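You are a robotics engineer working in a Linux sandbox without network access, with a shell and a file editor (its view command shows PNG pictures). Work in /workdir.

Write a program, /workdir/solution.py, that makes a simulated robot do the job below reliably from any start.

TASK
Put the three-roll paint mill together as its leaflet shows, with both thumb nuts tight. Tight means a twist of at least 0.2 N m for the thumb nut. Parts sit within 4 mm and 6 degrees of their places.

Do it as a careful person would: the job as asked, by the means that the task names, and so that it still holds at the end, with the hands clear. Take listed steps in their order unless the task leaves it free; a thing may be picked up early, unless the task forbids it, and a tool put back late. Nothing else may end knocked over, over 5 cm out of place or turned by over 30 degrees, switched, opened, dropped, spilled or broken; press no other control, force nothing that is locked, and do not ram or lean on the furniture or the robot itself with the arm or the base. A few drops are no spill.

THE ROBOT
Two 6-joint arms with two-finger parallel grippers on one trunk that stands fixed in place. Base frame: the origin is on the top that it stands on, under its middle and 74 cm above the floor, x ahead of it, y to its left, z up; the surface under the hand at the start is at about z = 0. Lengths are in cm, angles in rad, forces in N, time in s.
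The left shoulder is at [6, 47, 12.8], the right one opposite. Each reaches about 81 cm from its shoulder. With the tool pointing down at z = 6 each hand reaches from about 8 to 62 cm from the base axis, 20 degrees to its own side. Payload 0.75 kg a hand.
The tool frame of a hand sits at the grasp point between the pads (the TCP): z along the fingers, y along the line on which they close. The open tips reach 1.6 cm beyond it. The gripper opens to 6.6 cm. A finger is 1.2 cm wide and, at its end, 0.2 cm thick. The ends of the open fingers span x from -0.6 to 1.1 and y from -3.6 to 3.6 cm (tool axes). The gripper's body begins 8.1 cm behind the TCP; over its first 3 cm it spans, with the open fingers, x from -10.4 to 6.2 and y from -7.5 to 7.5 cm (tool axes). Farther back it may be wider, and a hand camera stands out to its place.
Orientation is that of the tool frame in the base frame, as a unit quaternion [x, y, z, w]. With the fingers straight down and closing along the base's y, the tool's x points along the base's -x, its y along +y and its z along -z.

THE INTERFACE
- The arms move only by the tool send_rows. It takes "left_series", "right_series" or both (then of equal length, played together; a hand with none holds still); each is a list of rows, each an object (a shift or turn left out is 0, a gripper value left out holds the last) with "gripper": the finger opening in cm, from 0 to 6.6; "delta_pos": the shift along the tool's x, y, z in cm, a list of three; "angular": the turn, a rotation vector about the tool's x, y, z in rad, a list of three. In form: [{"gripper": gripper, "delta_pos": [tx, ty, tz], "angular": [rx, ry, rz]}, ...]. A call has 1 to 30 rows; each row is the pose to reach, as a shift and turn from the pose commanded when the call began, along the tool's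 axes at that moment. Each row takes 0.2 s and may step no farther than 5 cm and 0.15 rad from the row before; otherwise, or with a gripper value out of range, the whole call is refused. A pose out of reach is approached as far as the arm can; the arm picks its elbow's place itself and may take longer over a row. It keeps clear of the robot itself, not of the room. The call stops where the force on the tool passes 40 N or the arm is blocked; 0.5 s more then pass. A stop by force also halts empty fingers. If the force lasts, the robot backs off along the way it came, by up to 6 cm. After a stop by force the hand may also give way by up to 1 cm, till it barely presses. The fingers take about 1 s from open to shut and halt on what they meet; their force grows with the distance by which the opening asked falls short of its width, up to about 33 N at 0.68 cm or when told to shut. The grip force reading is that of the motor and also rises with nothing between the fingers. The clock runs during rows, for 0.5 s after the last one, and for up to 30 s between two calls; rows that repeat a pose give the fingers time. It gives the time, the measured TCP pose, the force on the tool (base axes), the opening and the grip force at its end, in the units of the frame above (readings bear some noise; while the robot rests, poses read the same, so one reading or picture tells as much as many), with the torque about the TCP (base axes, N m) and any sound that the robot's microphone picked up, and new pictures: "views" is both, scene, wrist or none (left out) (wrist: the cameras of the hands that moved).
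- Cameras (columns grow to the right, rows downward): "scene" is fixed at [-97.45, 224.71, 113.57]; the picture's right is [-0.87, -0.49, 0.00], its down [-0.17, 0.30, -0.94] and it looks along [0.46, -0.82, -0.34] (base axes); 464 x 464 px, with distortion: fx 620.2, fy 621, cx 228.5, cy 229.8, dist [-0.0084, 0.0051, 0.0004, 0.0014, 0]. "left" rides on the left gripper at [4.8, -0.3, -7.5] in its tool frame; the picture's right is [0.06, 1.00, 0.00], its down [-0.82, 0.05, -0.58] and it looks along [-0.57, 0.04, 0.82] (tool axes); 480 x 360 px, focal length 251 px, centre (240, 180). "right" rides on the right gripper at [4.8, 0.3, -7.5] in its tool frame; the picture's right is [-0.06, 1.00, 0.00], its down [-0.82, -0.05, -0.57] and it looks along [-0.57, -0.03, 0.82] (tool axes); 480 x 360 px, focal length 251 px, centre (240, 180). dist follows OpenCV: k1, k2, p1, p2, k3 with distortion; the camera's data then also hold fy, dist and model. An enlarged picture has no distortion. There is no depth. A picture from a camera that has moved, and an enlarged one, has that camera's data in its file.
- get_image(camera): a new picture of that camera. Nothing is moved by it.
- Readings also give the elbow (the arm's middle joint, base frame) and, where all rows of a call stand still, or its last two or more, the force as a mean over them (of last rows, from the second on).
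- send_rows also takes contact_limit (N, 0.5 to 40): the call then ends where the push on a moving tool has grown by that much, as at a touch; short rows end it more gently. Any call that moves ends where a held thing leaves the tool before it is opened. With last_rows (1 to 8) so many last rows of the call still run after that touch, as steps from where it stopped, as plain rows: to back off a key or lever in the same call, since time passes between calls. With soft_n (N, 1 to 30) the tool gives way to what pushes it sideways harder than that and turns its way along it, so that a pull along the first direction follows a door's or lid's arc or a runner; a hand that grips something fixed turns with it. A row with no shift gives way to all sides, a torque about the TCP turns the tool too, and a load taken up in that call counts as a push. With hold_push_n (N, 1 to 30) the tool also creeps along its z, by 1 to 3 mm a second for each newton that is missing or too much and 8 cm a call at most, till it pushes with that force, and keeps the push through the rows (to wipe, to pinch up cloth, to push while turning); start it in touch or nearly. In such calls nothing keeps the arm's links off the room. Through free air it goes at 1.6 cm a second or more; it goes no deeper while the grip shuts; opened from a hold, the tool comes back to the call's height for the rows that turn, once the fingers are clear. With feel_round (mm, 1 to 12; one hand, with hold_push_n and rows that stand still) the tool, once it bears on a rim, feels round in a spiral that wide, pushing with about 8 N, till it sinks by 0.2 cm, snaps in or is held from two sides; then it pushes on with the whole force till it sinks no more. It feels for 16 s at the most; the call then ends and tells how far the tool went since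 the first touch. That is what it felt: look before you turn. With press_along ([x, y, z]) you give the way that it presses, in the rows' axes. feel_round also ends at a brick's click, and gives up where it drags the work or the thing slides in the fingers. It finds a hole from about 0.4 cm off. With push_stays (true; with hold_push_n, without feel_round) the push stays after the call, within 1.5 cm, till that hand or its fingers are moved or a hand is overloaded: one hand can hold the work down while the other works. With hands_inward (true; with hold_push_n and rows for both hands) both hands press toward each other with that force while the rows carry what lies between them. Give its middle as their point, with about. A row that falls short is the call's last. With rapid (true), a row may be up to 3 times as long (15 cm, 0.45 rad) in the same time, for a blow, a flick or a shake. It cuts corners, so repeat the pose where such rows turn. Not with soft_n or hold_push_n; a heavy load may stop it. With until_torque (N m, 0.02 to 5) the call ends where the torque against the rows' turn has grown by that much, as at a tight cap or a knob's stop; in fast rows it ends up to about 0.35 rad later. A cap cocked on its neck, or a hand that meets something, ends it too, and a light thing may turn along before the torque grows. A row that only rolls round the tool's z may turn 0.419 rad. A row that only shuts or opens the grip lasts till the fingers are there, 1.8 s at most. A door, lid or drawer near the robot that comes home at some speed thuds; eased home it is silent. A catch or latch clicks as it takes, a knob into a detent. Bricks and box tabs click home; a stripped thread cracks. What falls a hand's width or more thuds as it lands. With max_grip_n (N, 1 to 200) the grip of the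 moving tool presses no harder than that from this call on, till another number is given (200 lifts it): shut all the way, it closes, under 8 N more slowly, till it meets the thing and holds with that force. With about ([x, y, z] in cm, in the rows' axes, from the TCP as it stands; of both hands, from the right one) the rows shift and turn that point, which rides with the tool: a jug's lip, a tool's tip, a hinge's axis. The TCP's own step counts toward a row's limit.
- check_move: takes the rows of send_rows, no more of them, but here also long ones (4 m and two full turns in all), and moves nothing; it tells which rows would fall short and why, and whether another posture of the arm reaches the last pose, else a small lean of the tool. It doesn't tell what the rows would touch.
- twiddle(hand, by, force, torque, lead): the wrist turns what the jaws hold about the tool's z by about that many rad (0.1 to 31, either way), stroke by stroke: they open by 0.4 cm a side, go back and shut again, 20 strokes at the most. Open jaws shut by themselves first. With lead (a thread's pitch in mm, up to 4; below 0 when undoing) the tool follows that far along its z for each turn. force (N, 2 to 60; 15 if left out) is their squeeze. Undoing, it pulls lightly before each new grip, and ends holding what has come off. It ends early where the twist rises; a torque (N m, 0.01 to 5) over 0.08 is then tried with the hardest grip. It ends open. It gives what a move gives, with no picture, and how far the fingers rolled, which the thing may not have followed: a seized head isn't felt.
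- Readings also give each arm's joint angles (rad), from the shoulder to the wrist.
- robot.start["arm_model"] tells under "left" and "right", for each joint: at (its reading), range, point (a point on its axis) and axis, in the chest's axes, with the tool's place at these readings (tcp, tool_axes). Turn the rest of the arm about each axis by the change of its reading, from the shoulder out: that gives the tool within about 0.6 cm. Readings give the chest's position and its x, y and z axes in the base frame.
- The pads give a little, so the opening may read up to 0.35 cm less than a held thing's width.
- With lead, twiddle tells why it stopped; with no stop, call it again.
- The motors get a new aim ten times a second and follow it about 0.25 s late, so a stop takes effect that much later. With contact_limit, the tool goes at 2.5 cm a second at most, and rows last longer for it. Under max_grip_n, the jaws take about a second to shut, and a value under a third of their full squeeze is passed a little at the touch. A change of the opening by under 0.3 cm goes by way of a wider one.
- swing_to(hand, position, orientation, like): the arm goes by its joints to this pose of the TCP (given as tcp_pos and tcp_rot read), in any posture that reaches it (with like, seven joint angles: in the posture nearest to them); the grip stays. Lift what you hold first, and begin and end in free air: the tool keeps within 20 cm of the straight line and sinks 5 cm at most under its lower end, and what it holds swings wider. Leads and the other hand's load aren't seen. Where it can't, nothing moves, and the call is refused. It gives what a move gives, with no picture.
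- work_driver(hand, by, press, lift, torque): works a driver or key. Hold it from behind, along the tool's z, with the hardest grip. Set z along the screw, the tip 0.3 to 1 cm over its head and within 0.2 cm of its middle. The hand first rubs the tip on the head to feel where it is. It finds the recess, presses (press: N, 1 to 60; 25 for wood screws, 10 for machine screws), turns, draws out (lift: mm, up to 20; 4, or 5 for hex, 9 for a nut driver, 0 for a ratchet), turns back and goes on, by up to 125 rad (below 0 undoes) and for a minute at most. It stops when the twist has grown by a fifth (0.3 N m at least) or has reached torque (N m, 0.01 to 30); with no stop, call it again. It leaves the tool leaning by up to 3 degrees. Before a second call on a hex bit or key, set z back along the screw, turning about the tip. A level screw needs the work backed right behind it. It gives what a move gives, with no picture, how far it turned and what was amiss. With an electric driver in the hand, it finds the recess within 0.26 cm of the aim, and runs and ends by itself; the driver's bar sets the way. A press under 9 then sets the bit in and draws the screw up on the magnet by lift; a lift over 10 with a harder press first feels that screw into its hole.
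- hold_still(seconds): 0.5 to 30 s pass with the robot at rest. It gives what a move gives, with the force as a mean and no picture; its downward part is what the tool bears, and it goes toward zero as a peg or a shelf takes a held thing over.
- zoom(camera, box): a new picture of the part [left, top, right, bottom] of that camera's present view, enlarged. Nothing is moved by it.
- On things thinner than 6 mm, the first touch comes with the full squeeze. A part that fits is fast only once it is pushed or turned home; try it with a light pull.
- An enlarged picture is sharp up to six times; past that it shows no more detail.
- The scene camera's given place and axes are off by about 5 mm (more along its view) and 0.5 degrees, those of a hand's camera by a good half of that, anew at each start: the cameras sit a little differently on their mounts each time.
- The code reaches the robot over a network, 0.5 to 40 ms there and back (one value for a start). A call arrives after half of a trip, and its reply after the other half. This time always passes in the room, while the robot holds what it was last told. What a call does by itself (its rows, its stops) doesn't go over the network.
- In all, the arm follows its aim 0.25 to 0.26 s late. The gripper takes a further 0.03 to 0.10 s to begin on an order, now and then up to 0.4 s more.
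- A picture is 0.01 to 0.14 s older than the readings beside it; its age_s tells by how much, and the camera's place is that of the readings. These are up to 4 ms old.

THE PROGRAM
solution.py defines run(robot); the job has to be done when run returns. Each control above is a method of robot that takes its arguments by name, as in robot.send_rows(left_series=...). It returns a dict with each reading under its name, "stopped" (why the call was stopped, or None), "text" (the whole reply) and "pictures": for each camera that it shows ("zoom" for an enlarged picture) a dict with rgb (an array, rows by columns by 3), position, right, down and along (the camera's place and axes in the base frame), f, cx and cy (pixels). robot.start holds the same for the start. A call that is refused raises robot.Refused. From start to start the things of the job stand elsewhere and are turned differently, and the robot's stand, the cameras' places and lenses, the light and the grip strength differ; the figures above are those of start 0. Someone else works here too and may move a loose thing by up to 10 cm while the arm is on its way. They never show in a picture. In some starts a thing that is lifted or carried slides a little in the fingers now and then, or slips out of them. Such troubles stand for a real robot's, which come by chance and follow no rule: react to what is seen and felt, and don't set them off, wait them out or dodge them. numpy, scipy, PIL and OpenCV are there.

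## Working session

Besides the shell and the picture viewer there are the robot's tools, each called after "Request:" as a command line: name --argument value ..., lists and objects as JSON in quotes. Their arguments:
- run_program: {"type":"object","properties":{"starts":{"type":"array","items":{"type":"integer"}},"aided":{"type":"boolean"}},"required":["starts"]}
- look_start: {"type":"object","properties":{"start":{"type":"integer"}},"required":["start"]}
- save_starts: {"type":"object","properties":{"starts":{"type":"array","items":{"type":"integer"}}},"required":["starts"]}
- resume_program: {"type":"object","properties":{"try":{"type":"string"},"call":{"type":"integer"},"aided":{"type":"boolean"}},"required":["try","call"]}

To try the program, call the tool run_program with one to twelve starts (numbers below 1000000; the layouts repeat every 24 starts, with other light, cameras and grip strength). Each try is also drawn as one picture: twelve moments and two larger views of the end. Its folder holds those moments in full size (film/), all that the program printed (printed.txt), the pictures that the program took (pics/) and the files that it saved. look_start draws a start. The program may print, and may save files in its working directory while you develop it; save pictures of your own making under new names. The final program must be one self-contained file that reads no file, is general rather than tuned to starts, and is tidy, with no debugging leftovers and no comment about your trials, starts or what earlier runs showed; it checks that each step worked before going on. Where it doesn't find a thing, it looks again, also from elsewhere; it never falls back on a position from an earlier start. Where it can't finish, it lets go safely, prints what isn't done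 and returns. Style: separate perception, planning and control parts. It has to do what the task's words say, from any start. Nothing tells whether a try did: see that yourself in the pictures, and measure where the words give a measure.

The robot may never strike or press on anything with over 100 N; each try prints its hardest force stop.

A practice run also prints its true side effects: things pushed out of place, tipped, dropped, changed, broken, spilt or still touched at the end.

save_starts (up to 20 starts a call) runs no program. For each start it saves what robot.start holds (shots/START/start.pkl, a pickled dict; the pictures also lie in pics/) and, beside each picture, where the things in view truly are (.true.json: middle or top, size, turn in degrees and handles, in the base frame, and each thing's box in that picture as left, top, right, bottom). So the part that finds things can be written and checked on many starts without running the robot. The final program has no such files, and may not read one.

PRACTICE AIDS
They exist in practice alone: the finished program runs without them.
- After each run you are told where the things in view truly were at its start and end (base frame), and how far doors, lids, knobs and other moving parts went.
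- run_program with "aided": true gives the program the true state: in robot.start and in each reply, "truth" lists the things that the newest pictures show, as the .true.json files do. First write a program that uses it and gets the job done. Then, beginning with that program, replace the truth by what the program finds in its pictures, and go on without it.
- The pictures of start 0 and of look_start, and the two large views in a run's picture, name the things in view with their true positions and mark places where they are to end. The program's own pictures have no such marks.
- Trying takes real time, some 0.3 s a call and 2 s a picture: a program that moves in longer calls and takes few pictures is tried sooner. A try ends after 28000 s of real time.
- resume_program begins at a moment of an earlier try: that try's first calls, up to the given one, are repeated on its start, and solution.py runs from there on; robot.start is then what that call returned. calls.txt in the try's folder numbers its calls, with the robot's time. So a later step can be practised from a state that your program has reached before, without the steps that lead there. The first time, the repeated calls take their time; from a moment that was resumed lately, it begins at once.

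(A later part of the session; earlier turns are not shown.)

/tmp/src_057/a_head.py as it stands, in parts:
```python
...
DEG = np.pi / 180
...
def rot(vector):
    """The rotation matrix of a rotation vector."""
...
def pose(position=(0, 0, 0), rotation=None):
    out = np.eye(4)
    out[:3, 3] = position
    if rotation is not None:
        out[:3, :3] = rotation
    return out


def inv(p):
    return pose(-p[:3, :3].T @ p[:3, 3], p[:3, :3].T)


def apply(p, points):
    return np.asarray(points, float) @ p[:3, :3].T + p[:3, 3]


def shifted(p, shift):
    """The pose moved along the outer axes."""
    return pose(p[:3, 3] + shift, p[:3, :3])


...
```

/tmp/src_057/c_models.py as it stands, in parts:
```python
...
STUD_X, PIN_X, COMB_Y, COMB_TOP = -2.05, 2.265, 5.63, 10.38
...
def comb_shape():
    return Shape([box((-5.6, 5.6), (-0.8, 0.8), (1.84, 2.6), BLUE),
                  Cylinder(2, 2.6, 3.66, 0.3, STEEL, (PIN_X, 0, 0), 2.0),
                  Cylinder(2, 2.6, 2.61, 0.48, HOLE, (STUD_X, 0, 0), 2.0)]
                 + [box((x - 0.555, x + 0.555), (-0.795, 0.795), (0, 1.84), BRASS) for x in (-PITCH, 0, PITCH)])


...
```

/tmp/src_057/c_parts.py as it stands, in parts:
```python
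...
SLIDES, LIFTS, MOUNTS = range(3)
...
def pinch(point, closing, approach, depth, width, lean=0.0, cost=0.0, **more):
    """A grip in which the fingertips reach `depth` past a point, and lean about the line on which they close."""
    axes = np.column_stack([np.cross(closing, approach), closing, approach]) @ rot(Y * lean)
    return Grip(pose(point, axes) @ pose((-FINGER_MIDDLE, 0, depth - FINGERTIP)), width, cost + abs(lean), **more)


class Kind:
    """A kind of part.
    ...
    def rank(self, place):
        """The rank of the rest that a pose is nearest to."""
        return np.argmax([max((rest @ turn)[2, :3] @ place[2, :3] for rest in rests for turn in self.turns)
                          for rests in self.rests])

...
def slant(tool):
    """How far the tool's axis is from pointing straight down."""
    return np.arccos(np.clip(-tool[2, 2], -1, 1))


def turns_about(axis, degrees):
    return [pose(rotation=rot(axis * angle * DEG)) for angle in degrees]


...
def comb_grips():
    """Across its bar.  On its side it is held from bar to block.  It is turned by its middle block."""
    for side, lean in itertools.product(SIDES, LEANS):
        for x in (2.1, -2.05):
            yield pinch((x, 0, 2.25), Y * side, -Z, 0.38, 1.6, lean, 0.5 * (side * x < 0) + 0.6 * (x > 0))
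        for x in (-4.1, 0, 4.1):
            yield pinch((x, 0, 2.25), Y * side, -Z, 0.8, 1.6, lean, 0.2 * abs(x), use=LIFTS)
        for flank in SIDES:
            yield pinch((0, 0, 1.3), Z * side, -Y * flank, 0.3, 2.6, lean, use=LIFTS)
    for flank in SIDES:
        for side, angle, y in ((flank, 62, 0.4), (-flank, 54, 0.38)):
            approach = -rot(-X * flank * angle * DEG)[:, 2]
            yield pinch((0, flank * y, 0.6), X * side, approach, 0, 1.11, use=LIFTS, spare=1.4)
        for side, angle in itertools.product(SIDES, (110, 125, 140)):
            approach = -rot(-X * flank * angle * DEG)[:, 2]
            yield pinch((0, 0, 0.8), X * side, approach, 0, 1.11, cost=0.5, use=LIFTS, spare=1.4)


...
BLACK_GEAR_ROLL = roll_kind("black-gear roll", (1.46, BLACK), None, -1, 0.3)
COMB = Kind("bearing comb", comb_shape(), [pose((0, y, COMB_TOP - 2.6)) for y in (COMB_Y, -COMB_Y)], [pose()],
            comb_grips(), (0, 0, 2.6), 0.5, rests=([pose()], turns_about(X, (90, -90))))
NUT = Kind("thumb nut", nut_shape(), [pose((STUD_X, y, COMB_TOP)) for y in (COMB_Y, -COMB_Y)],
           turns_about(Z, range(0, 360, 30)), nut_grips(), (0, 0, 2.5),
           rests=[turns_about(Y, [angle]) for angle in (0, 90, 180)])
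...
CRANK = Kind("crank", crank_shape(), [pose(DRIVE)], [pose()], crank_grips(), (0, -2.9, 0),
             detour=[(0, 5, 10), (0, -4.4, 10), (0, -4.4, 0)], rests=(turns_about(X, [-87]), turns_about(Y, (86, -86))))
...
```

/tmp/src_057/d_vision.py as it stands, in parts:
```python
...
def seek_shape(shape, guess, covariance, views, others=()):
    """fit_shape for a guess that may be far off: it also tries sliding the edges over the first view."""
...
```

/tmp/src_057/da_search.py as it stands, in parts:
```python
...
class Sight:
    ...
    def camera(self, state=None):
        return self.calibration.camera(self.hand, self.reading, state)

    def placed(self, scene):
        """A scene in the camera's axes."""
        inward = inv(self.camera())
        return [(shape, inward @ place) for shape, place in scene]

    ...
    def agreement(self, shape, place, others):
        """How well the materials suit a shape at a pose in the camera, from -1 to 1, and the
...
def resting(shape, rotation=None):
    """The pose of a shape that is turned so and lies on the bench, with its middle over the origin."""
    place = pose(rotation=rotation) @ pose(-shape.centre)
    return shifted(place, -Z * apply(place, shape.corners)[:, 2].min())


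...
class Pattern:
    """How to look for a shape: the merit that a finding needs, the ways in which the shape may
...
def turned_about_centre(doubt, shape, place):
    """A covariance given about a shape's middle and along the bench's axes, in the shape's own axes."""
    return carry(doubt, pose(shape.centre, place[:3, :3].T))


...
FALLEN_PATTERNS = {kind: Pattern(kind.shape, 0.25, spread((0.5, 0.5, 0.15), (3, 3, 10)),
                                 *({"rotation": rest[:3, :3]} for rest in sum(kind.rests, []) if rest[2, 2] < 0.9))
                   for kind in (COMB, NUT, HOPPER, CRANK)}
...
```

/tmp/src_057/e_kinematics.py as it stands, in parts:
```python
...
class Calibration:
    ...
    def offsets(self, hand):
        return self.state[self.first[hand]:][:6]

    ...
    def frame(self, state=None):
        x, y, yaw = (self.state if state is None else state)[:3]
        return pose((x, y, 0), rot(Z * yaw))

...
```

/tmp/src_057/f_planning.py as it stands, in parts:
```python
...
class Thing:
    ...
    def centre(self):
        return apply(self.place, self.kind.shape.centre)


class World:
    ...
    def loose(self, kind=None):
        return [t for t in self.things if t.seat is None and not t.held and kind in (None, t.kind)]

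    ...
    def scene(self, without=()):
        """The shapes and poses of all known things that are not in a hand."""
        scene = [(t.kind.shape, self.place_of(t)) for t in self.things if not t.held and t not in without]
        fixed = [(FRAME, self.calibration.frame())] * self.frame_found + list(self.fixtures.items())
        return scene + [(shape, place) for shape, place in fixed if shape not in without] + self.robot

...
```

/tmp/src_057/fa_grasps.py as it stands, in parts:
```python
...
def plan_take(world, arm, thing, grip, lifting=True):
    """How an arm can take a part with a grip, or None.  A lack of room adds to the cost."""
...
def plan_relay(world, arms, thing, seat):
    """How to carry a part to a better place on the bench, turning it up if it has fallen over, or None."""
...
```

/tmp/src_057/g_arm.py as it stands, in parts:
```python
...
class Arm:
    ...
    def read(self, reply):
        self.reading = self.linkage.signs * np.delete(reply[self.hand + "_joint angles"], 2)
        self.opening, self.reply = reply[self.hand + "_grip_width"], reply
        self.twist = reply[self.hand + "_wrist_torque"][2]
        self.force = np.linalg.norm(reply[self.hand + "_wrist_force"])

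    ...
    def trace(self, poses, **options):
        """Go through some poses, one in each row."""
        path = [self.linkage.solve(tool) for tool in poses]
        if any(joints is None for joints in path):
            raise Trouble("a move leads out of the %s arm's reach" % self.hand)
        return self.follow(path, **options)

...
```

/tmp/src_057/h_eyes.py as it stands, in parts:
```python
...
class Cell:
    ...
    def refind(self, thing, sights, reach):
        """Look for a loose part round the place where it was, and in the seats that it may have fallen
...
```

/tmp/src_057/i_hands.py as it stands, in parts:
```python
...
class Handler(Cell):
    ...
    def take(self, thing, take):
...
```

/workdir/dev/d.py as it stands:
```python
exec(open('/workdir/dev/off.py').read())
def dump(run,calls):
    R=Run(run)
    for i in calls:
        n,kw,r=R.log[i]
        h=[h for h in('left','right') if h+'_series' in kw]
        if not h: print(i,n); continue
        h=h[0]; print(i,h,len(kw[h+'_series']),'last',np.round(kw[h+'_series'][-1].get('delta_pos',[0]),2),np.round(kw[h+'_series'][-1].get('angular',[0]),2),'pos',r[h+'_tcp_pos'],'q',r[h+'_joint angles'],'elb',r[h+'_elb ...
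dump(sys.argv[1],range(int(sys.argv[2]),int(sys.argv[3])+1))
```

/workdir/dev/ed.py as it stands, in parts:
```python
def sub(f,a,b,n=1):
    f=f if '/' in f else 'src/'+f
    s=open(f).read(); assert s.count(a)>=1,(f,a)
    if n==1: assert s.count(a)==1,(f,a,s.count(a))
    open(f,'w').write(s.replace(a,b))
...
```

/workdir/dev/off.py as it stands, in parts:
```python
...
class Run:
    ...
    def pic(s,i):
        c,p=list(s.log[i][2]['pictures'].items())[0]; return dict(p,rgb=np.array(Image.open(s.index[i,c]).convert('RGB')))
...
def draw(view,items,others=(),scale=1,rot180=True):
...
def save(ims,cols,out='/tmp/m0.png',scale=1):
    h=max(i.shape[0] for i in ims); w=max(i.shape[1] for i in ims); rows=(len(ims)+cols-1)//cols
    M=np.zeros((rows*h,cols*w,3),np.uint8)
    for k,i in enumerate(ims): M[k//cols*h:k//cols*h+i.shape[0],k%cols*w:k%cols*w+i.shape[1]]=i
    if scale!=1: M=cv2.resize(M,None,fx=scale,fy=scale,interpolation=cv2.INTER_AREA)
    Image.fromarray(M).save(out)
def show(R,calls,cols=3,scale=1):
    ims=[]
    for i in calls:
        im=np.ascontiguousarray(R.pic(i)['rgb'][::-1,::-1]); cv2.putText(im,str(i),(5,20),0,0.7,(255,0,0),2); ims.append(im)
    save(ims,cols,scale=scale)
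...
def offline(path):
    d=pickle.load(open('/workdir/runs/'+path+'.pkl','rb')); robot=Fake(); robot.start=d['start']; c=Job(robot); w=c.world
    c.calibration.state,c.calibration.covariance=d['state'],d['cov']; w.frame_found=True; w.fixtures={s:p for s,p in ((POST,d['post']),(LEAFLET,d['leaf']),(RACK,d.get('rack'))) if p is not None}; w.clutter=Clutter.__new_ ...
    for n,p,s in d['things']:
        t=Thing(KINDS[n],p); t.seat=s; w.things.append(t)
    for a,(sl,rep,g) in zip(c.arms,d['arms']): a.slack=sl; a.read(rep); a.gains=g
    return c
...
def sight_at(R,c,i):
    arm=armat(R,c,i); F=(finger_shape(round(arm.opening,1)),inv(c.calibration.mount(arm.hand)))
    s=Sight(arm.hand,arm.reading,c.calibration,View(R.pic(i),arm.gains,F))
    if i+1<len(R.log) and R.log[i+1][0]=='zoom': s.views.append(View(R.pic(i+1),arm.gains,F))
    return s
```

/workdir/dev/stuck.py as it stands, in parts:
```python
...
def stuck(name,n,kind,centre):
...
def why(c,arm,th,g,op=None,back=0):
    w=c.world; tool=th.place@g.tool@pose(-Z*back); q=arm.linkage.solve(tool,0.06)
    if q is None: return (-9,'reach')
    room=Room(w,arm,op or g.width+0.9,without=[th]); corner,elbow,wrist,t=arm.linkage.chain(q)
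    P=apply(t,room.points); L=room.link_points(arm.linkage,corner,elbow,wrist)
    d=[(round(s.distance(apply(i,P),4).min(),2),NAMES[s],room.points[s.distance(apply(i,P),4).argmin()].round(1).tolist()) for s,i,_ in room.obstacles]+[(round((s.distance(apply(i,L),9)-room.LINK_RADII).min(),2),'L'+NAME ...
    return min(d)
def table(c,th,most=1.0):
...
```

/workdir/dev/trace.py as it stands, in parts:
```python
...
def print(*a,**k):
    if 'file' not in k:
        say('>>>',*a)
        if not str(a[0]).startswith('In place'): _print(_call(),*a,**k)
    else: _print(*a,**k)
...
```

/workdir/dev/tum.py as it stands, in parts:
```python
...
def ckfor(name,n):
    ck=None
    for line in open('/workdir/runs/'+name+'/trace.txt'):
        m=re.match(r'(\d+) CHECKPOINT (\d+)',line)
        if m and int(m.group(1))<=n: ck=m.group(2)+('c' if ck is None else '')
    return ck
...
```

View /tmp/m0.png

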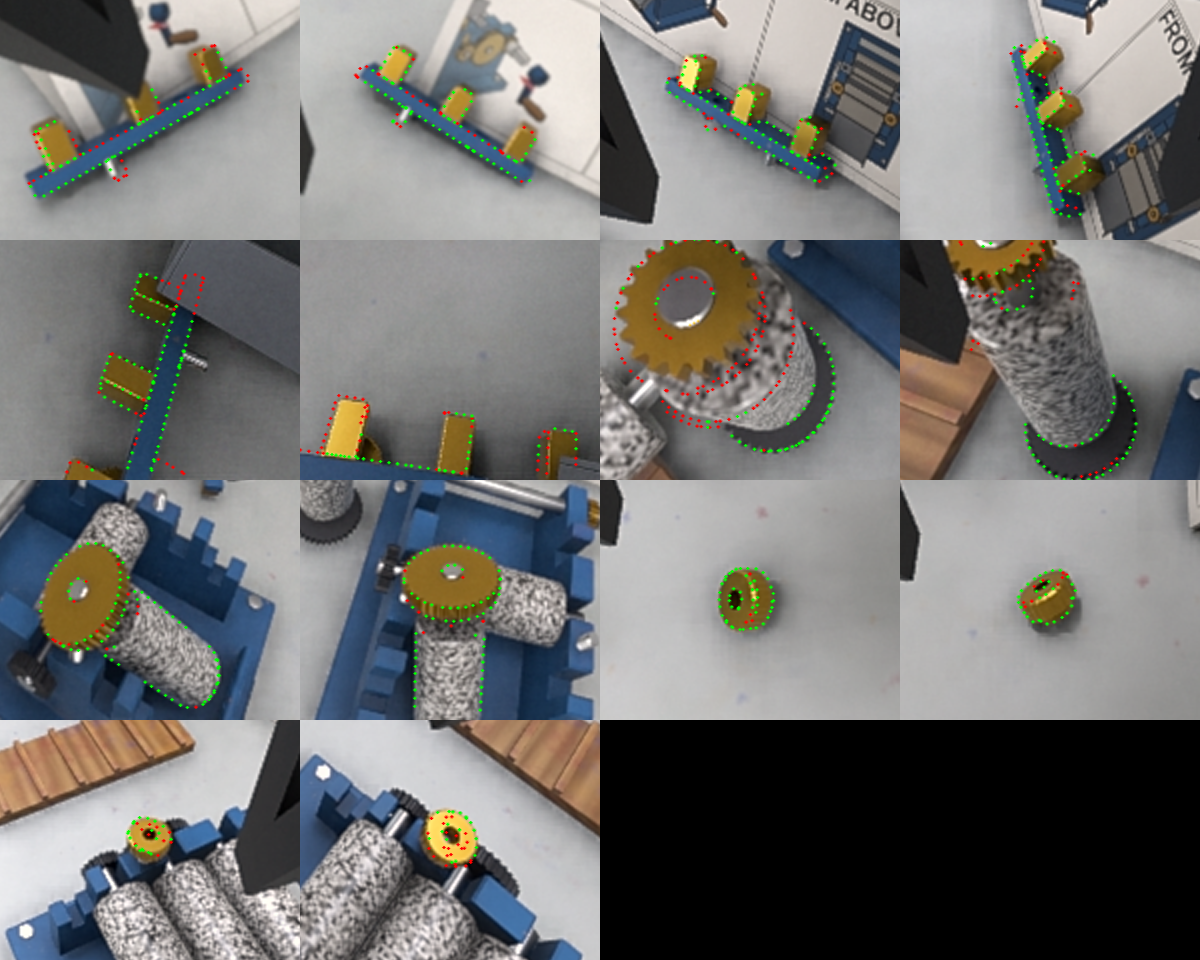

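```bash
cd /workdir && python3 - <<'E'
exec(open('/workdir/dev/off.py').read())
R=Run('058_start145'); R2=Run('058_start158'); R3=Run('058_start150')
def zs(R,a,b): return [(R,i) for i in range(a,b+1) if R.log[i][0]=='zoom']
L=zs(R,364,369)[:2]+zs(R2,983,988)[:1]+zs(R,1383,1386)[:1]+zs(R3,690,695)[:1]+zs(R3,511,514)[:1]
save([cv2.resize(np.ascontiguousarray(r.pic(i)['rgb'][::-1,::-1]),(400,300)) for r,i in L],3)
E
```

```text
(no output)
```

View /tmp/m0.png

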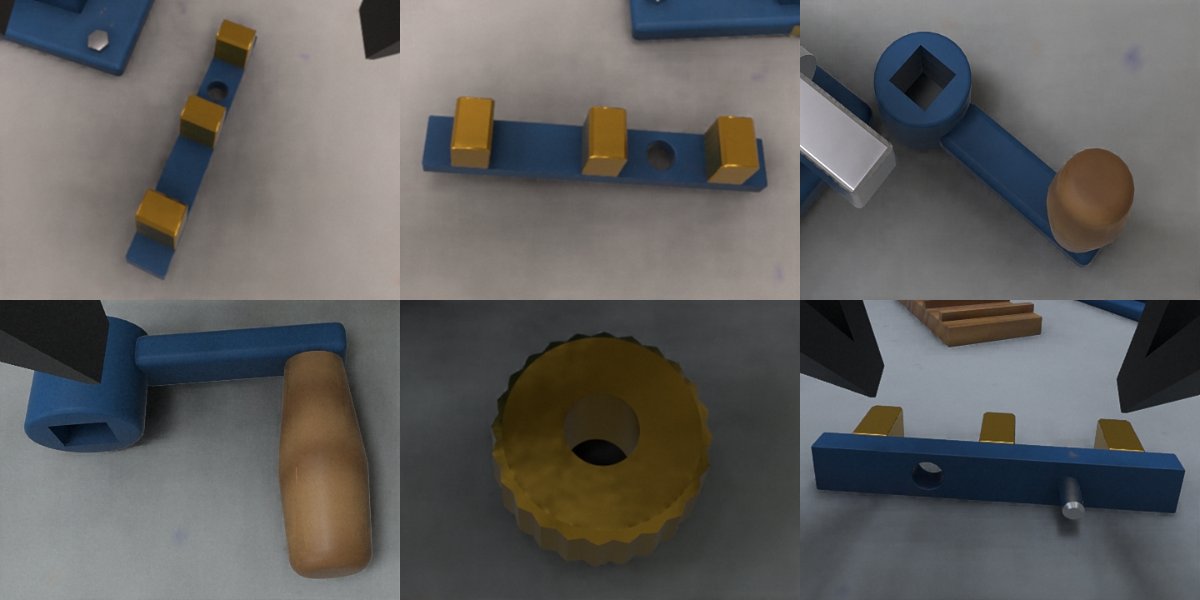

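```bash
cd /workdir && python3 - <<'E'
exec(open('dev/ed.py').read())
sub('src/c_parts.py','''COMB = Kind("bearing comb", comb_shape(), [pose((0, y, COMB_TOP - 2.6)) for y in (COMB_Y, -COMB_Y)], [pose()],
            comb_grips(), (0, 0, 2.6), 0.5, rests=([pose()], turns_about(X, (90, -90))))''','''COMB = Kind("bearing comb", comb_shape(), [pose((0, y, COMB_TOP - 2.6)) for y in (COMB_Y, -COMB_Y)], [pose()],
            comb_grips(), (0, 0, 2.6), 0.5, rests=([pose()], turns_about(X, (90, -90)), turns_about(Y, [-172.5])))''')
E
python3 - <<'E'
exec(open('/workdir/dev/stuck.py').read())
r=resting(COMB.shape,COMB.rests[2][0][:3,:3]); print(apply(r,np.array([[2.265,0,3.66],[-5.6,0,2.6],[5.6,0,2.6]])), apply(r,COMB.shape.centre))
_s=Pattern.search
def s(p,*a,**k):
    r=_s(p,*a,**k); print(type(p).__name__,r and (round(r.merit,2),apply(r.place,p.shape.centre))); return r
Pattern.search=s
R,c,th=stuck('058_start145',369,'bearing comb',(16.6,6.3)); print(th.place.round(2),COMB.rank(th.place)); table(c,th,1.2)
E
```

```text
[[-2.48  0.    0.04]
 [ 5.45  0.    0.06]
 [-5.65  0.    1.53]] [0.   0.   1.56]
Pattern None
Pattern (np.float64(0.34), array([16.67,  6.32,  1.24]))
TumbledPattern None
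[[-0.08 -1.    0.01 16.65]
 [-0.99  0.08  0.11  6.11]
 [-0.11  0.   -0.99  3.93]
 [ 0.    0.    0.    1.  ]] 2
left use 1 at [0.  0.  0.8] slant 55 (np.float64(-0.76), 'frame', [-8.6, -2.8, -14.2]) None
left use 1 at [0.  0.  0.8] slant 40 (np.float64(-0.77), 'frame', [-8.6, -2.8, -10.9]) None
left use 1 at [0.  0.  0.8] slant 55 (np.float64(-0.61), 'black-gear roll', [3.3, 5.4, -10.0]) None
left use 1 at [0.  0.  0.8] slant 40 (np.float64(-0.3), 'black-gear roll', [6.2, 1.3, -9.6]) None
left use 1 at [0.  0.  0.8] slant 55 (np.float64(-0.28), 'Ltrunk', 0) None
left use 1 at [0.  0.  0.8] slant 40 (np.float64(-0.03), 'Ltrunk', 0) None
left use 1 at [0.  0.  0.8] slant 55 (np.float64(-0.48), 'trunk', [-4.9, 2.8, -14.2]) None
left use 1 at [0.  0.  0.8] slant 40 (np.float64(-0.76), 'Ltrunk', 0) None
right use 1 at [0.  0.  0.8] slant 55 (np.float64(-0.76), 'frame', [-8.6, -2.8, -14.2]) None
right use 1 at [0.  0.  0.8] slant 40 (np.float64(-0.77), 'frame', [-8.6, -2.8, -10.9]) None
right use 1 at [0.  0.  0.8] slant 55 (np.float64(-0.61), 'black-gear roll', [3.3, 5.4, -10.0]) None
right use 1 at [0.  0.  0.8] slant 40 (np.float64(-0.3), 'black-gear roll', [6.2, 1.3, -9.6]) None
right use 1 at [0.  0.  0.8] slant 55 (np.float64(-3.89), 'Ltrunk', 0) None
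right use 1 at [0.  0.  0.8] slant 40 (np.float64(-0.03), 'Ltrunk', 0) None
right use 1 at [0.  0.  0.8] slant 55 (np.float64(-4.02), 'Ltrunk', 0) None
right use 1 at [0.  0.  0.8] slant 40 (np.float64(-0.76), 'Ltrunk', 0) None
```

```bash
cd /workdir && python3 - <<'E'
exec(open('dev/ed.py').read())
sub('src/c_parts.py','''            yield pinch((0, 0, 1.3), Z * side, -Y * flank, 0.3, 2.6, lean, use=LIFTS)
''','''            yield pinch((0, 0, 1.3), Z * side, -Y * flank, 0.3, 2.6, lean, use=LIFTS)
        yield pinch((0, 0, 0.6), Y * side, Z, 0.4, 1.6, lean, use=LIFTS)
''')
sub('src/c_parts.py','''    """Across its bar.  On its side it is held from bar to block.  It is turned by its middle block."""''','''    """Across its bar; on its side from bar to block.  On its back it is held, and else turned, by its middle block."""''')
E
python3 - <<'E'
exec(open('/workdir/dev/stuck.py').read())
R,c,th=stuck('058_start145',369,'bearing comb',(16.6,6.3))
t=plan_relay(c.world,c.arms,th,COMB.seats[0]); print(t.take.arm.hand,t.take.cost,t.place.round(1))
ims=[]
for i in [i for i in range(360,370) if R.log[i][0]=='get_image'][-2:]:
    s=sight_at(R,c,i); cam=s.camera(); oth=s.placed(c.world.scene([th]))
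    for dz in (0,0.35,0.7):
        pl=shifted(th.place,dz*Z)
        f=seek_shape(COMB.shape,inv(cam)@pl,turned_about_centre(FALLEN_PATTERNS[COMB].doubt,COMB.shape,pl),s.views,oth)
        print(i,dz,round(f.score,2),f.count,s.agreement(COMB.shape,f.place,oth),apply(cam@f.place,COMB.shape.centre))
    ims.append(draw(s.views[-1],[(COMB.shape,f.place)],oth))
save(ims,2)
E
```

```text
left 0.11334186374985128 [[-0.9 -0.5 -0.1 12.2]
 [-0.5  0.9 -0.1 22.1]
 [ 0.1  0.  -1.   3.4]
 [ 0.   0.   0.   1. ]]
365 0 0.55 395.0 (np.float64(0.7063652380447265), np.float64(1.0)) [16.65  6.43  1.52]
365 0.35 0.55 390.0 (np.float64(0.7003694610662508), np.float64(1.0)) [16.64  6.46  1.62]
365 0.7 0.46 382.0 (np.float64(0.5979966800840757), np.float64(1.0)) [16.62  6.62  2.02]
368 0 0.44 716.0 (np.float64(0.5302879983115465), np.float64(1.0)) [16.61  6.39  1.53]
368 0.35 0.43 705.0 (np.float64(0.52555977824571), np.float64(1.0)) [16.6   6.4   1.56]
368 0.7 0.43 705.0 (np.float64(0.5302871623518722), np.float64(1.0)) [16.59  6.4   1.6 ]
```

View /tmp/m0.png

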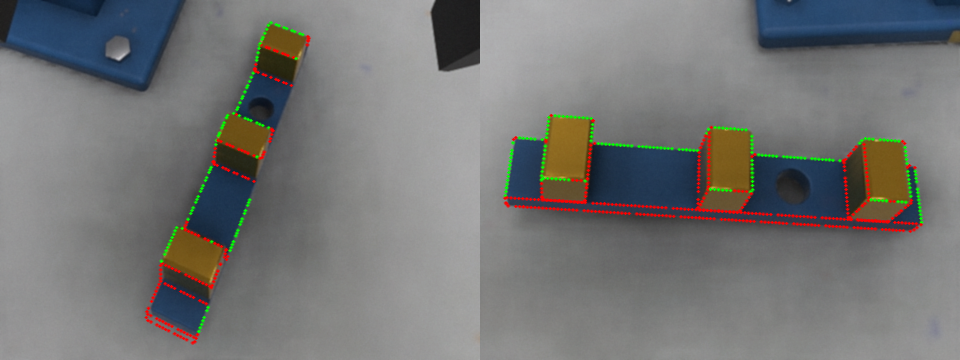

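```bash
cd /workdir && rm /tmp/stuck_058_start145_369.pkl; sed -i 's/Cylinder(2, 2.6, 2.61, 0.48, HOLE, (STUD_X, 0, 0), 2.0)/Cylinder(2, 1.83, 2.61, 0.48, HOLE, (STUD_X, 0, 0), 2.0)/' src/c_models.py && sed -n 1,160p src/b_solids.py | grep -n -A28 'class Cylinder' && python3 - <<'E'
exec(open('/workdir/dev/stuck.py').read())
_e=Pattern.examine
def e(p,s,pl,sc):
    r=_e(p,s,pl,sc); print(type(p).__name__,round(r.merit,2),apply(r.place,p.shape.centre),r.place[:3,0],r.place[:3,1]) if r.merit>0.15 else 0; return r
Pattern.examine=e
R,c,th=stuck('058_start145',369,'bearing comb',(16.6,6.3))
ims=[]
for i in [i for i in range(360,370) if R.log[i][0]=='get_image'][-2:]:
    s=sight_at(R,c,i); cam=s.camera(); oth=s.placed(c.world.scene([th]))
    f=seek_shape(COMB.shape,inv(cam)@th.place,turned_about_centre(FALLEN_PATTERNS[COMB].doubt,COMB.shape,th.place),s.views,oth)
    print(i,round(f.score,2),f.count,s.agreement(COMB.shape,f.place,oth),apply(cam@f.place,COMB.shape.centre),(cam@f.place)[2,:3])
    ims.append(draw(s.views[-1],[(COMB.shape,f.place)],oth))
save(ims,2)
E
```

```text
33:class Cylinder:
34-    """A cylinder along one of the three axes, from lo to hi, through the point `at`."""
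35-
36-    def __init__(self, axis, lo, hi, radius, material, at=(0, 0, 0), trust=1.0):
37-        self.axis, self.radius, self.material, self.trust = np.eye(3)[axis], radius, material, trust
38-        self.base = np.array(at, float)
39-        self.base[axis], self.length = min(lo, hi), abs(hi - lo)
40-        self.across = np.eye(3)[[(axis + 1) % 3, (axis + 2) % 3]]
41-        self.corners = np.vstack([p for p, _ in self.outline(16)])
42-        outward = unit(self.corners[:16] - self.base)
43-        normals = np.vstack([outward, -self.axis, self.axis])
44-        self.planes = np.column_stack([normals, -(normals @ self.base) - np.r_[[radius] * 16, 0, self.length]])
45-
46-    def outline(self, count=None):
47-        count = count or max(12, int(2 * np.pi * self.radius / EDGE_STEP))
48-        a = np.arange(count) * 2 * np.pi / count
49-        out = np.column_stack([np.cos(a), np.sin(a)]) @ self.across
50-        return [(self.base + end * self.axis + self.radius * out, np.cross(self.axis, out))
51-                for end in (0, self.length)]
52-
53-    def contour(self, eye):
54-        """The two lines along which an eye at that place sees the side end."""
55-        out = eye - self.base
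56-        out = out - (out @ self.axis) * self.axis
57-        cosine = self.radius / (np.linalg.norm(out) + 1e-9)
58-        if cosine >= 1 or self.length < 2 * EDGE_STEP:
59-            return []
60-        out = unit(out)
61-        side = np.sqrt(1 - cosine ** 2) * np.cross(self.axis, out)
Pattern 0.38 [16.66  6.33  1.28] [0.08 0.99 0.12] [ 1.   -0.08  0.  ]
Pattern 0.28 [16.67  6.33  1.27] [-0.08 -0.99 -0.11] [-1.    0.08 -0.  ]
Pattern 0.39 [16.67  6.32  1.24] [0.08 0.99 0.12] [ 1.   -0.08 -0.  ]
TumbledPattern 0.31 [16.66  6.33  1.25] [0.08 0.99 0.12] [ 1.   -0.08  0.  ]
TumbledPattern 0.23 [16.67  6.32  1.23] [-0.08 -0.99 -0.12] [-1.    0.08  0.  ]
TumbledPattern 0.31 [16.66  6.32  1.23] [0.08 0.99 0.11] [ 1.   -0.08  0.  ]
TumbledPattern 0.23 [16.69  6.34  1.12] [0.09 0.99 0.08] [ 1.   -0.09  0.01]
TumbledPattern 0.31 [16.66  6.32  1.23] [0.08 0.99 0.11] [ 1.   -0.08 -0.  ]
365 0.63 447.0 (np.float64(0.7911128407578539), np.float64(1.0)) [16.67  6.32  1.22] [ 0.11  0.   -0.99]
368 0.49 789.0 (np.float64(0.5495451755530963), np.float64(1.0)) [16.62  6.39  1.49] [ 0.14 -0.   -0.99]
```

View /tmp/m0.png

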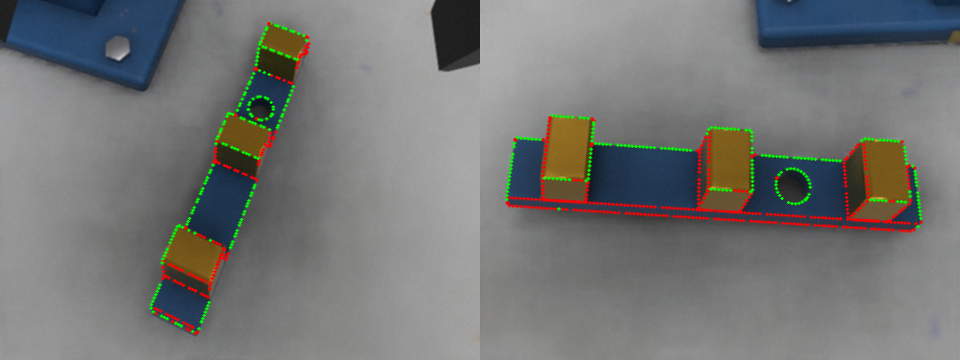

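```bash
cd /workdir && python3 - <<'E'
exec(open('/workdir/dev/stuck.py').read())
def go(name,n,kind,centre,most=1.0):
    R=Run(name); c=offline(name+'/ck'+ckfor(name,n)); k=KINDS[kind]
    print(name,n); 
    if k is CRANK:
        th=c.world.loose(k)[0]; th.handled=True; S=[sight_at(R,c,i) for i in [i for i in range(n-14,n+1) if R.log[i][0]=='get_image'][-2:]]
        th.place=shifted(th.place,np.append(centre,1)-th.centre); assert c.refind(th,S,16); pickle.dump(th.place,open('/tmp/stuck_%s_%d.pkl'%(name,n),'wb'))
        for a in c.arms: a.reading=a.parking-c.calibration.offsets(a.hand)
    else: R,c,th=stuck(name,n,kind,centre)
    print(th.place.round(2),k.rank(th.place)); table(c,th,most)
go('058_start158',988,'crank',(44.3,-14.6))
go('058_start145',1283,'crank',(34,-23))
R=Run('058_start150')
for i in list(range(695,700))+list(range(749,753)):
    n,kw,r=R.log[i]
    if n=='send_rows': print(i,r['right_tcp_pos'],r['right_tcp_rot'],r['right_grip_width'],r['right_wrist_force'],r['right_wrist_torque'],(r['stopped'] or '')[:20])
R=Run('058_start145')
for i in list(range(1386,1393)):
    n,kw,r=R.log[i]
    if n=='send_rows': print(i,r['right_tcp_pos'],r['right_grip_width'],r['right_wrist_force'],(r['stopped'] or '')[:20])
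E
```

```text
058_start158 988
[[  1.    -0.     0.04  44.36]
 [ -0.04   0.08   1.   -12.55]
 [ -0.01  -1.     0.08   0.18]
 [  0.     0.     0.     1.  ]] 0
left use 2 at [ 0.  -0.9 -0.4] slant 45 (np.float64(-1.77), 'brass-gear roll', [-2.4, 7.6, -10.0]) None
left use 2 at [ 0.  -0.9 -0.4] slant 45 (np.float64(-1.79), 'brass-gear roll', [3.3, -7.6, -10.0]) None
right use 2 at [ 0.  -0.9 -0.4] slant 45 (-9, 'reach') None
right use 2 at [ 0.  -0.8 -0.4] slant 37 (-9, 'reach') None
right use 1 at [ 0.  -0.7 -0. ] slant 4 (np.float64(-0.39), 'frame', [-2.8, 4.2, -4.7]) None
right use 1 at [ 0.2 -1.8 -4.4] slant 37 (np.float64(-0.45), 'frame', [-2.4, -7.6, -8.6]) None
right use 1 at [ 0.2 -1.8 -4.4] slant 51 (np.float64(-0.69), 'bench', 0) None
right use 1 at [-0.2 -1.8 -4.4] slant 38 (np.float64(1.18), 'bench', 0) None
right use 1 at [-0.2 -1.8 -4.4] slant 52 (-9, 'reach') None
right use 2 at [ 0.  -0.9 -0.4] slant 45 (-9, 'reach') None
right use 2 at [ 0.  -0.8 -0.4] slant 37 (-9, 'reach') None
right use 1 at [ 0.  -0.7 -0. ] slant 4 (np.float64(-0.14), 'frame', [2.8, -2.2, -4.7]) None
right use 1 at [ 0.2 -1.8 -4.4] slant 37 (np.float64(-0.46), 'frame', [3.3, 7.6, -8.6]) None
right use 1 at [ 0.2 -1.8 -4.4] slant 51 (np.float64(-0.7), 'frame', [3.3, 7.6, -7.2]) None
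right use 1 at [-0.2 -1.8 -4.4] slant 38 (np.float64(-4.17), 'leaf', [-10.5, 2.8, -14.2]) None
right use 1 at [-0.2 -1.8 -4.4] slant 52 (-9, 'reach') None
058_start145 1283
[[  0.04   1.     0.03  36.27]
 [ -0.11  -0.03   0.99 -21.04]
 [  0.99  -0.04   0.11   1.15]
 [  0.     0.     0.     1.  ]] 1
right use 1 at [-0.2 -1.8 -4.4] slant 49 (np.float64(-1.2), 'bench', 0) None
right use 1 at [-0.2 -1.8 -4.4] slant 35 (np.float64(0.0), 'post', [2.6, 3.9, -5.4]) 3.2
right use 1 at [-0.2 -2.  -4.4] slant 6 (np.float64(0.06), 'post', [-1.7, 3.9, -4.7]) 3.5
right use 1 at [-0.2 -1.8 -4.4] slant 49 (np.float64(0.04), 'bench', 0) 1.4
right use 1 at [-0.2 -1.8 -4.4] slant 35 (np.float64(-0.06), 'post', [-2.7, -3.9, -5.4]) None
right use 1 at [-0.2 -2.  -4.4] slant 6 (np.float64(-0.01), 'post', [2.6, -3.9, -5.4]) None
695 [36.47, -14.53, 5.34] [-0.641, 0.768, -0.013, 0.006] 4.38 [-14.9, -9.4, 7.4] [0.42, -0.64, -0.23] 
696 [36.48, -14.54, 5.34] [-0.64, 0.768, -0.014, 0.006] 4.35 [-12.6, -6.0, 8.2] [0.15, -0.38, -0.04] 
697 [36.5, -14.55, 5.33] [-0.641, 0.768, -0.015, 0.006] 4.33 [-15.3, -8.9, 7.0] [0.37, -0.61, -0.19] 
698 [36.62, -14.47, 5.2] [-0.642, 0.766, -0.016, 0.014] 4.09 [-18.7, -9.7, 29.6] [0.4, -1.63, -0.4] 
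699 [36.61, -14.46, 5.19] [-0.642, 0.766, -0.016, 0.014] 4.1 [-19.2, -10.0, 29.2] [0.4, -1.5, -0.4] 
749 [36.44, -14.75, 5.27] [-0.639, 0.769, -0.006, 0.012] 4.37 [-14.5, -9.9, 4.0] [0.31, -0.53, -0.15] 
750 [36.45, -14.77, 5.3] [-0.638, 0.77, -0.006, 0.008] 4.34 [-18.5, -12.3, 4.7] [0.38, -0.67, -0.25] 
751 [36.5, -14.67, 5.34] [-0.641, 0.767, -0.005, 0.01] 4.28 [-13.4, -5.4, 1.0] [-0.02, -0.39, -0.22] 
752 [36.47, -14.43, 5.3] [-0.635, 0.772, -0.005, 0.017] 4.35 [-3.7, -1.3, 4.8] [0.16, -0.53, -0.08] stopped in row 4 (ri
1386 [40.74, -25.33, 5.3] 2.89 [-4.1, -3.3, 0.7] 
1387 [40.84, -25.02, 3.78] 2.89 [0.7, 0.3, 2.3] 
1388 [40.76, -24.94, 3.79] 2.89 [2.3, 1.1, -1.4] 
1389 [40.74, -24.86, 1.9] 2.89 [0.2, -0.9, 2.6] 
1390 [40.67, -24.88, 1.89] 2.89 [3.8, 2.2, -3.1] 
1391 [40.64, -24.9, 1.9] 1.44 [4.5, 2.0, 0.6] 
1392 [40.76, -25.02, 6.82] 0.74 [1.3, 0.5, -3.5] 
```

```bash
cd /workdir && python3 dev/d.py 058_start150 686 699 | cut -c1-220; awk '$1>=685 && $1<=699' runs/058_start150/trace.txt | cut -c1-150;  python3 - <<'E'
exec(open('/workdir/dev/stuck.py').read())
R,c,th=stuck('058_start150',685,'thumb nut',(36.3,-15.8)) if 0 else (None,)*3
R=Run('058_start150'); c=offline('058_start150/ck6'); th=min(c.world.loose(NUT),key=lambda t:np.linalg.norm(t.centre[:2]-(40,-27)))
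th.place=pose((36.35,-15.85,0),rot(Z*110*DEG))
for a in c.arms: a.reading=a.parking-c.calibration.offsets(a.hand)
print([(t.kind.name,t.seat is not None,t.centre.round(1)) for t in c.world.things], c.calibration.frame()[:3,3])
for g in NUT.grips:
    if slant(th.place@g.tool)<0.1: t=plan_take(c.world,c.right,th,g); print((th.place@g.tool)[:2,0].round(2),why(c,c.right,th,g,4.56),why(c,c.right,th,g,4.56,3.5),t and round(t.cost,1))
show(R,[688,693],2)
E
```

```text
686 right 3 last [0] [0] pos [37.9, -16.43, 16.08] q [0.773, 0.279, 0.0, 1.424, -0.019, 1.415, -1.213] elb [16.01, -37.19, 40.01] F [-2.9, -1.7, -1.9] T [-0.13, -0.02, -0.05] 
687 right 9 last [-2.08  1.03  8.52] [-0.01 -0.02  0.61] pos [36.66, -14.62, 8.05] q [0.81, 0.349, 0.0, 1.595, 0.007, 1.157, -0.583] elb [16.91, -35.5, 38.99] F [1.0, 1.3, 2.8] T [-0.08, 0.03, 0.07] 
688 get_image
689 zoom
690 right 3 last [-0.07  0.33  2.75] [ 0.02  0.04 -0.01] pos [36.43, -14.58, 5.41] q [0.831, 0.394, 0.0, 1.62, -0.033, 1.114, -0.55] elb [17.52, -34.4, 38.19] F [-1.7, -1.2, 4.7] T [0.01, -0.12, 0.01] 
691 right 2 last [-0.22 -0.74 -0.23] [ 0.   -0.01  0.02] pos [36.43, -14.55, 5.36] q [0.831, 0.396, 0.0, 1.618, -0.033, 1.114, -0.545] elb [17.52, -34.4, 38.19] F [-9.1, -8.1, 5.1] T [0.17, -0.41, 0.02] 
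692 right 2 last [-0.03 -0.23  0.04] [ 0.   -0.   -0.01] pos [36.45, -14.51, 5.34] q [0.829, 0.4, 0.0, 1.611, -0.03, 1.119, -0.546] elb [17.61, -34.3, 38.09] F [-13.6, -10.7, 6.5] T [0.31, -0.62, -0.25] 
693 get_image
694 zoom
695 right 2 last [ 0.19 -0.26  0.  ] [ 0.01  0.01 -0.  ] pos [36.47, -14.53, 5.34] q [0.829, 0.401, 0.0, 1.609, -0.031, 1.122, -0.55] elb [17.61, -34.3, 38.09] F [-14.9, -9.4, 7.4] T [0.42, -0.64, -0.23] 
696 right 2 last [ 0.07 -0.21  0.01] [0.   0.   0.01] pos [36.48, -14.54, 5.34] q [0.831, 0.403, 0.0, 1.607, -0.035, 1.124, -0.545] elb [17.61, -34.3, 38.09] F [-12.6, -6.0, 8.2] T [0.15, -0.38, -0.04] 
697 right 2 last [ 0.09 -0.22 -0.02] [ 0.   -0.   -0.01] pos [36.5, -14.55, 5.33] q [0.831, 0.403, 0.0, 1.607, -0.037, 1.124, -0.545] elb [17.61, -34.3, 38.09] F [-15.3, -8.9, 7.0] T [0.37, -0.61, -0.19] 
698 right 4 last [0.36 0.06 2.  ] [-0.    0.01  0.  ] pos [36.62, -14.47, 5.2] q [0.831, 0.401, 0.0, 1.616, -0.04, 1.103, -0.546] elb [17.61, -34.3, 38.09] F [-18.7, -9.7, 29.6] T [0.4, -1.63, -0.4] 
699 left 3 last [0] [0] pos [33.65, 48.51, 31.55] q [-0.003, -0.234, 0.0, 1.531, -0.075, 1.848, 0.012] elb [4.91, 47.01, 43.39] F [0.3, -0.5, -0.8] T [-0.02, -0.01, 0.02] 
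685   refind thumb nut True [0.74, 0.74, 0.6] [ 36.31 -15.81   0.76] y20 up [ 0. -0.  1.] moved 0.2 true [36.7, -15.5, 0.8] y149 t0
685    misfit left -10.37 across 7.79 angle 1.1
685 TAKE thumb nut right slant 0 at [0.  0.  0.3] open 4.5600000000000005 cost 2.9 out [[0.0, 0.0, 8.0]]
689    measure s0.60 n148 d[-0.04 -0.03 -0.03] [0.3 2.  0. ] a0.99 [ 36.35 -15.84   0.73] y20 true [36.7, -15.5, 0.8] y149 t0
694    measure s0.57 n168 d[-0.11 -0.02  0.06] [ 0.3  0.4 -0.1] a0.99 [ 36.41 -15.93   0.78] y20 true [36.7, -15.5, 0.8] y149 t0
698 >>> Trouble: the fingers met something on their way to the thumb nut
[('crank', False, array([ 32.8, -34.2,   5.1])), ('two-gear roll', True, array([33.1, -4.4,  7.4])), ('brass-gear roll', True, array([37.4, -4.9,  7.4])), ('black-gear roll', True, array([29.1, -3.7,  7.2])), ('apron chute', False, array([ 37.5, -43.6,   1. ])), ('hopper', False, array([ 47.4, -19.8,   2. ])), ('bearing comb', True, array([ 33.2, -10. ,   9.5])), ('thumb nut', False, array([ 36.4, -15.8,   0.8])), ('thumb nut', True, array([31.3,  1.3, 11.9])), ('bearing comb', True, array([33.3,  1.3,  9.6]))] [33.28 -4.33  0.  ]
[ 0.34 -0.94] (np.float64(-0.08), 'brass-gear roll', [-2.8, -3.0, -4.7]) (np.float64(0.08), 'frame', [1.6, -4.2, -2.0]) None
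[ 0.77 -0.64] (np.float64(-0.42), 'bearing comb', [-2.4, -5.0, -7.3]) (np.float64(-0.39), 'brass-gear roll', [-1.5, -4.1, -1.9]) None
[ 0.98 -0.17] (np.float64(-0.52), 'frame', [-2.4, -5.4, -7.2]) (np.float64(-0.38), 'brass-gear roll', [-1.5, -4.1, -1.9]) None
[0.94 0.34] (np.float64(-0.5), 'frame', [-2.4, -7.6, -7.2]) (np.float64(-0.35), 'brass-gear roll', [1.6, -4.2, -2.0]) None
[0.64 0.77] (-9, 'reach') (-9, 'reach') None
[0.17 0.98] (np.float64(-0.42), 'bearing comb', [6.2, 0.0, -7.3]) (np.float64(0.06), 'frame', [1.6, 4.2, -2.0]) None
[-0.34  0.94] (np.float64(-0.42), 'frame', [6.2, 1.3, -7.3]) (np.float64(0.14), 'frame', [-0.5, 4.2, -2.0]) None
[-0.77  0.64] (np.float64(-0.39), 'brass-gear roll', [3.3, 3.3, -7.2]) (np.float64(-0.33), 'brass-gear roll', [1.8, 4.4, -2.4]) None
[-0.98  0.17] (np.float64(-0.52), 'frame', [3.3, 5.4, -7.2]) (np.float64(-0.34), 'brass-gear roll', [1.6, 4.2, -2.0]) None
[-0.94 -0.34] (np.float64(-0.52), 'frame', [3.3, 7.6, -7.2]) (np.float64(-0.38), 'brass-gear roll', [-1.4, 4.0, -1.6]) None
[-0.64 -0.77] (np.float64(-0.57), 'frame', [-2.8, 5.0, -4.7]) (np.float64(-0.28), 'bearing comb', [-2.8, 5.0, -4.7]) None
[-0.17 -0.98] (np.float64(-0.02), 'two-gear roll', [-2.8, 5.0, -4.7]) (np.float64(-0.08), 'frame', [-1.6, -4.2, -2.0]) 3.2
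```

View /tmp/m0.png

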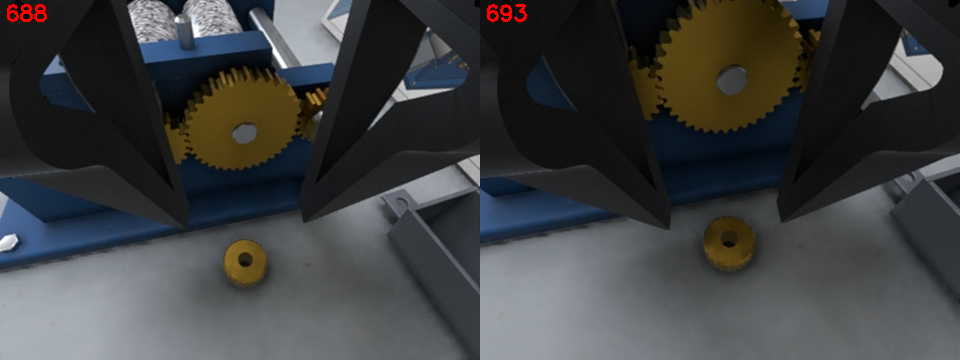

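```bash
cd /workdir && python3 - <<'E'
import glob,re,collections
S=collections.defaultdict(lambda:[0,0,[]])
for f in sorted(glob.glob('runs/04[1-9]*/trace.txt')+glob.glob('runs/05*/trace.txt')):
    L=open(f).read().split('\n')
    for i,l in enumerate(L):
        m=re.match(r'(\d+) TAKE (.*?) (left|right) slant (\d+).*cost ([\d.]+)',l)
        if not m: continue
        res='?'
        for k in L[i+1:]:
            if ' held s' in k: res='ok'; break
            if 'Trouble' in k: res=k.split('Trouble: ')[1][:46]; break
        if 'does not show where' in res or 'left the tool' in res: continue
        b=min(int(float(m.group(5))/0.5)*0.5,4); S[b][0]+=1
        if res!='ok': S[b][1]+=1; S[b][2].append('%s:%s %s s%s %s'%(f.split('/')[1].replace('start',''),m.group(1),m.group(2)[:9],m.group(4),re.sub('the |fingers |stopped in ','',res)[:22]))
for b in sorted(S): print(b,S[b][0],S[b][1],'; '.join(S[b][2]))
E
```

```text
0.0 528 18 041_10:368 bearing c s0 row 8 (right hand): he; 041_10:440 thumb nut s0 read 0.0 cm, which is ; 042_7:74 two-gear  s0 row 5 (left hand): for; 044_13:131 brass-gea s3 met something on their; 048_26:345 bearing c s0 read 0.3 cm, which is ; 048_38:74 two-gear  s3 read 0.9 cm, which is ; 048_38:498 thumb nut s0 read 1.3 cm, which is ; 048_38:801 apron chu s1 row 8 (right hand): he; 051_92:277 brass-gea s15 row 8 (right hand): he; 051_92:918 apron chu s0 a move leads out of ri; 056_139:190 black-gea s0 row 8 (left hand): hel; 056_141:527 thumb nut s0 row 8 (right hand): he; 057_139:168 brass-gea s22 read 0.0 cm, which is ; 058_163:248 brass-gea s3 row 8 (right hand): he; 058_163:404 bearing c s0 read 0.0 cm, which is ; 058_163:979 thumb nut s0 row 5 (right hand): fo; 058_163:1000 thumb nut s0 read 0.3 cm, which is ; 058_163:1041 thumb nut s0 met something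 on their
0.5 96 4 044_14:205 black-gea s15 met something on their; 048_26:830 thumb nut s50 row 8 (right hand): he; 058_145:1378 crank s7 read 0.7 cm, which is ; 058_150:505 bearing c s34 met something on their
1.0 23 1 050_62:186 black-gea s30 row 13 (left hand): he
1.5 10 1 058_163:1209 hopper s43 met something on their
2.0 9 2 051_87:72 black-gea s0 row 9 (left hand): hel; 058_145:1283 crank s49 a move leads out of ri
2.5 8 4 050_58:73 black-gea s0 met something on their; 051_92:146 black-gea s0 met something on their; 058_145:1313 crank s49 a move leads out of ri; 058_150:685 thumb nut s0 met something on their
3.0 5 0 
3.5 3 2 048_33:368 brass-gea s19 row 5 (right hand): fo; 058_150:710 thumb nut s0 met something on their
4 3 3 058_150:738 thumb nut s0 row 4 (right hand): fo; 058_150:764 thumb nut s0 met something on their; 058_150:789 thumb nut s0 row 4 (right hand): fo
```

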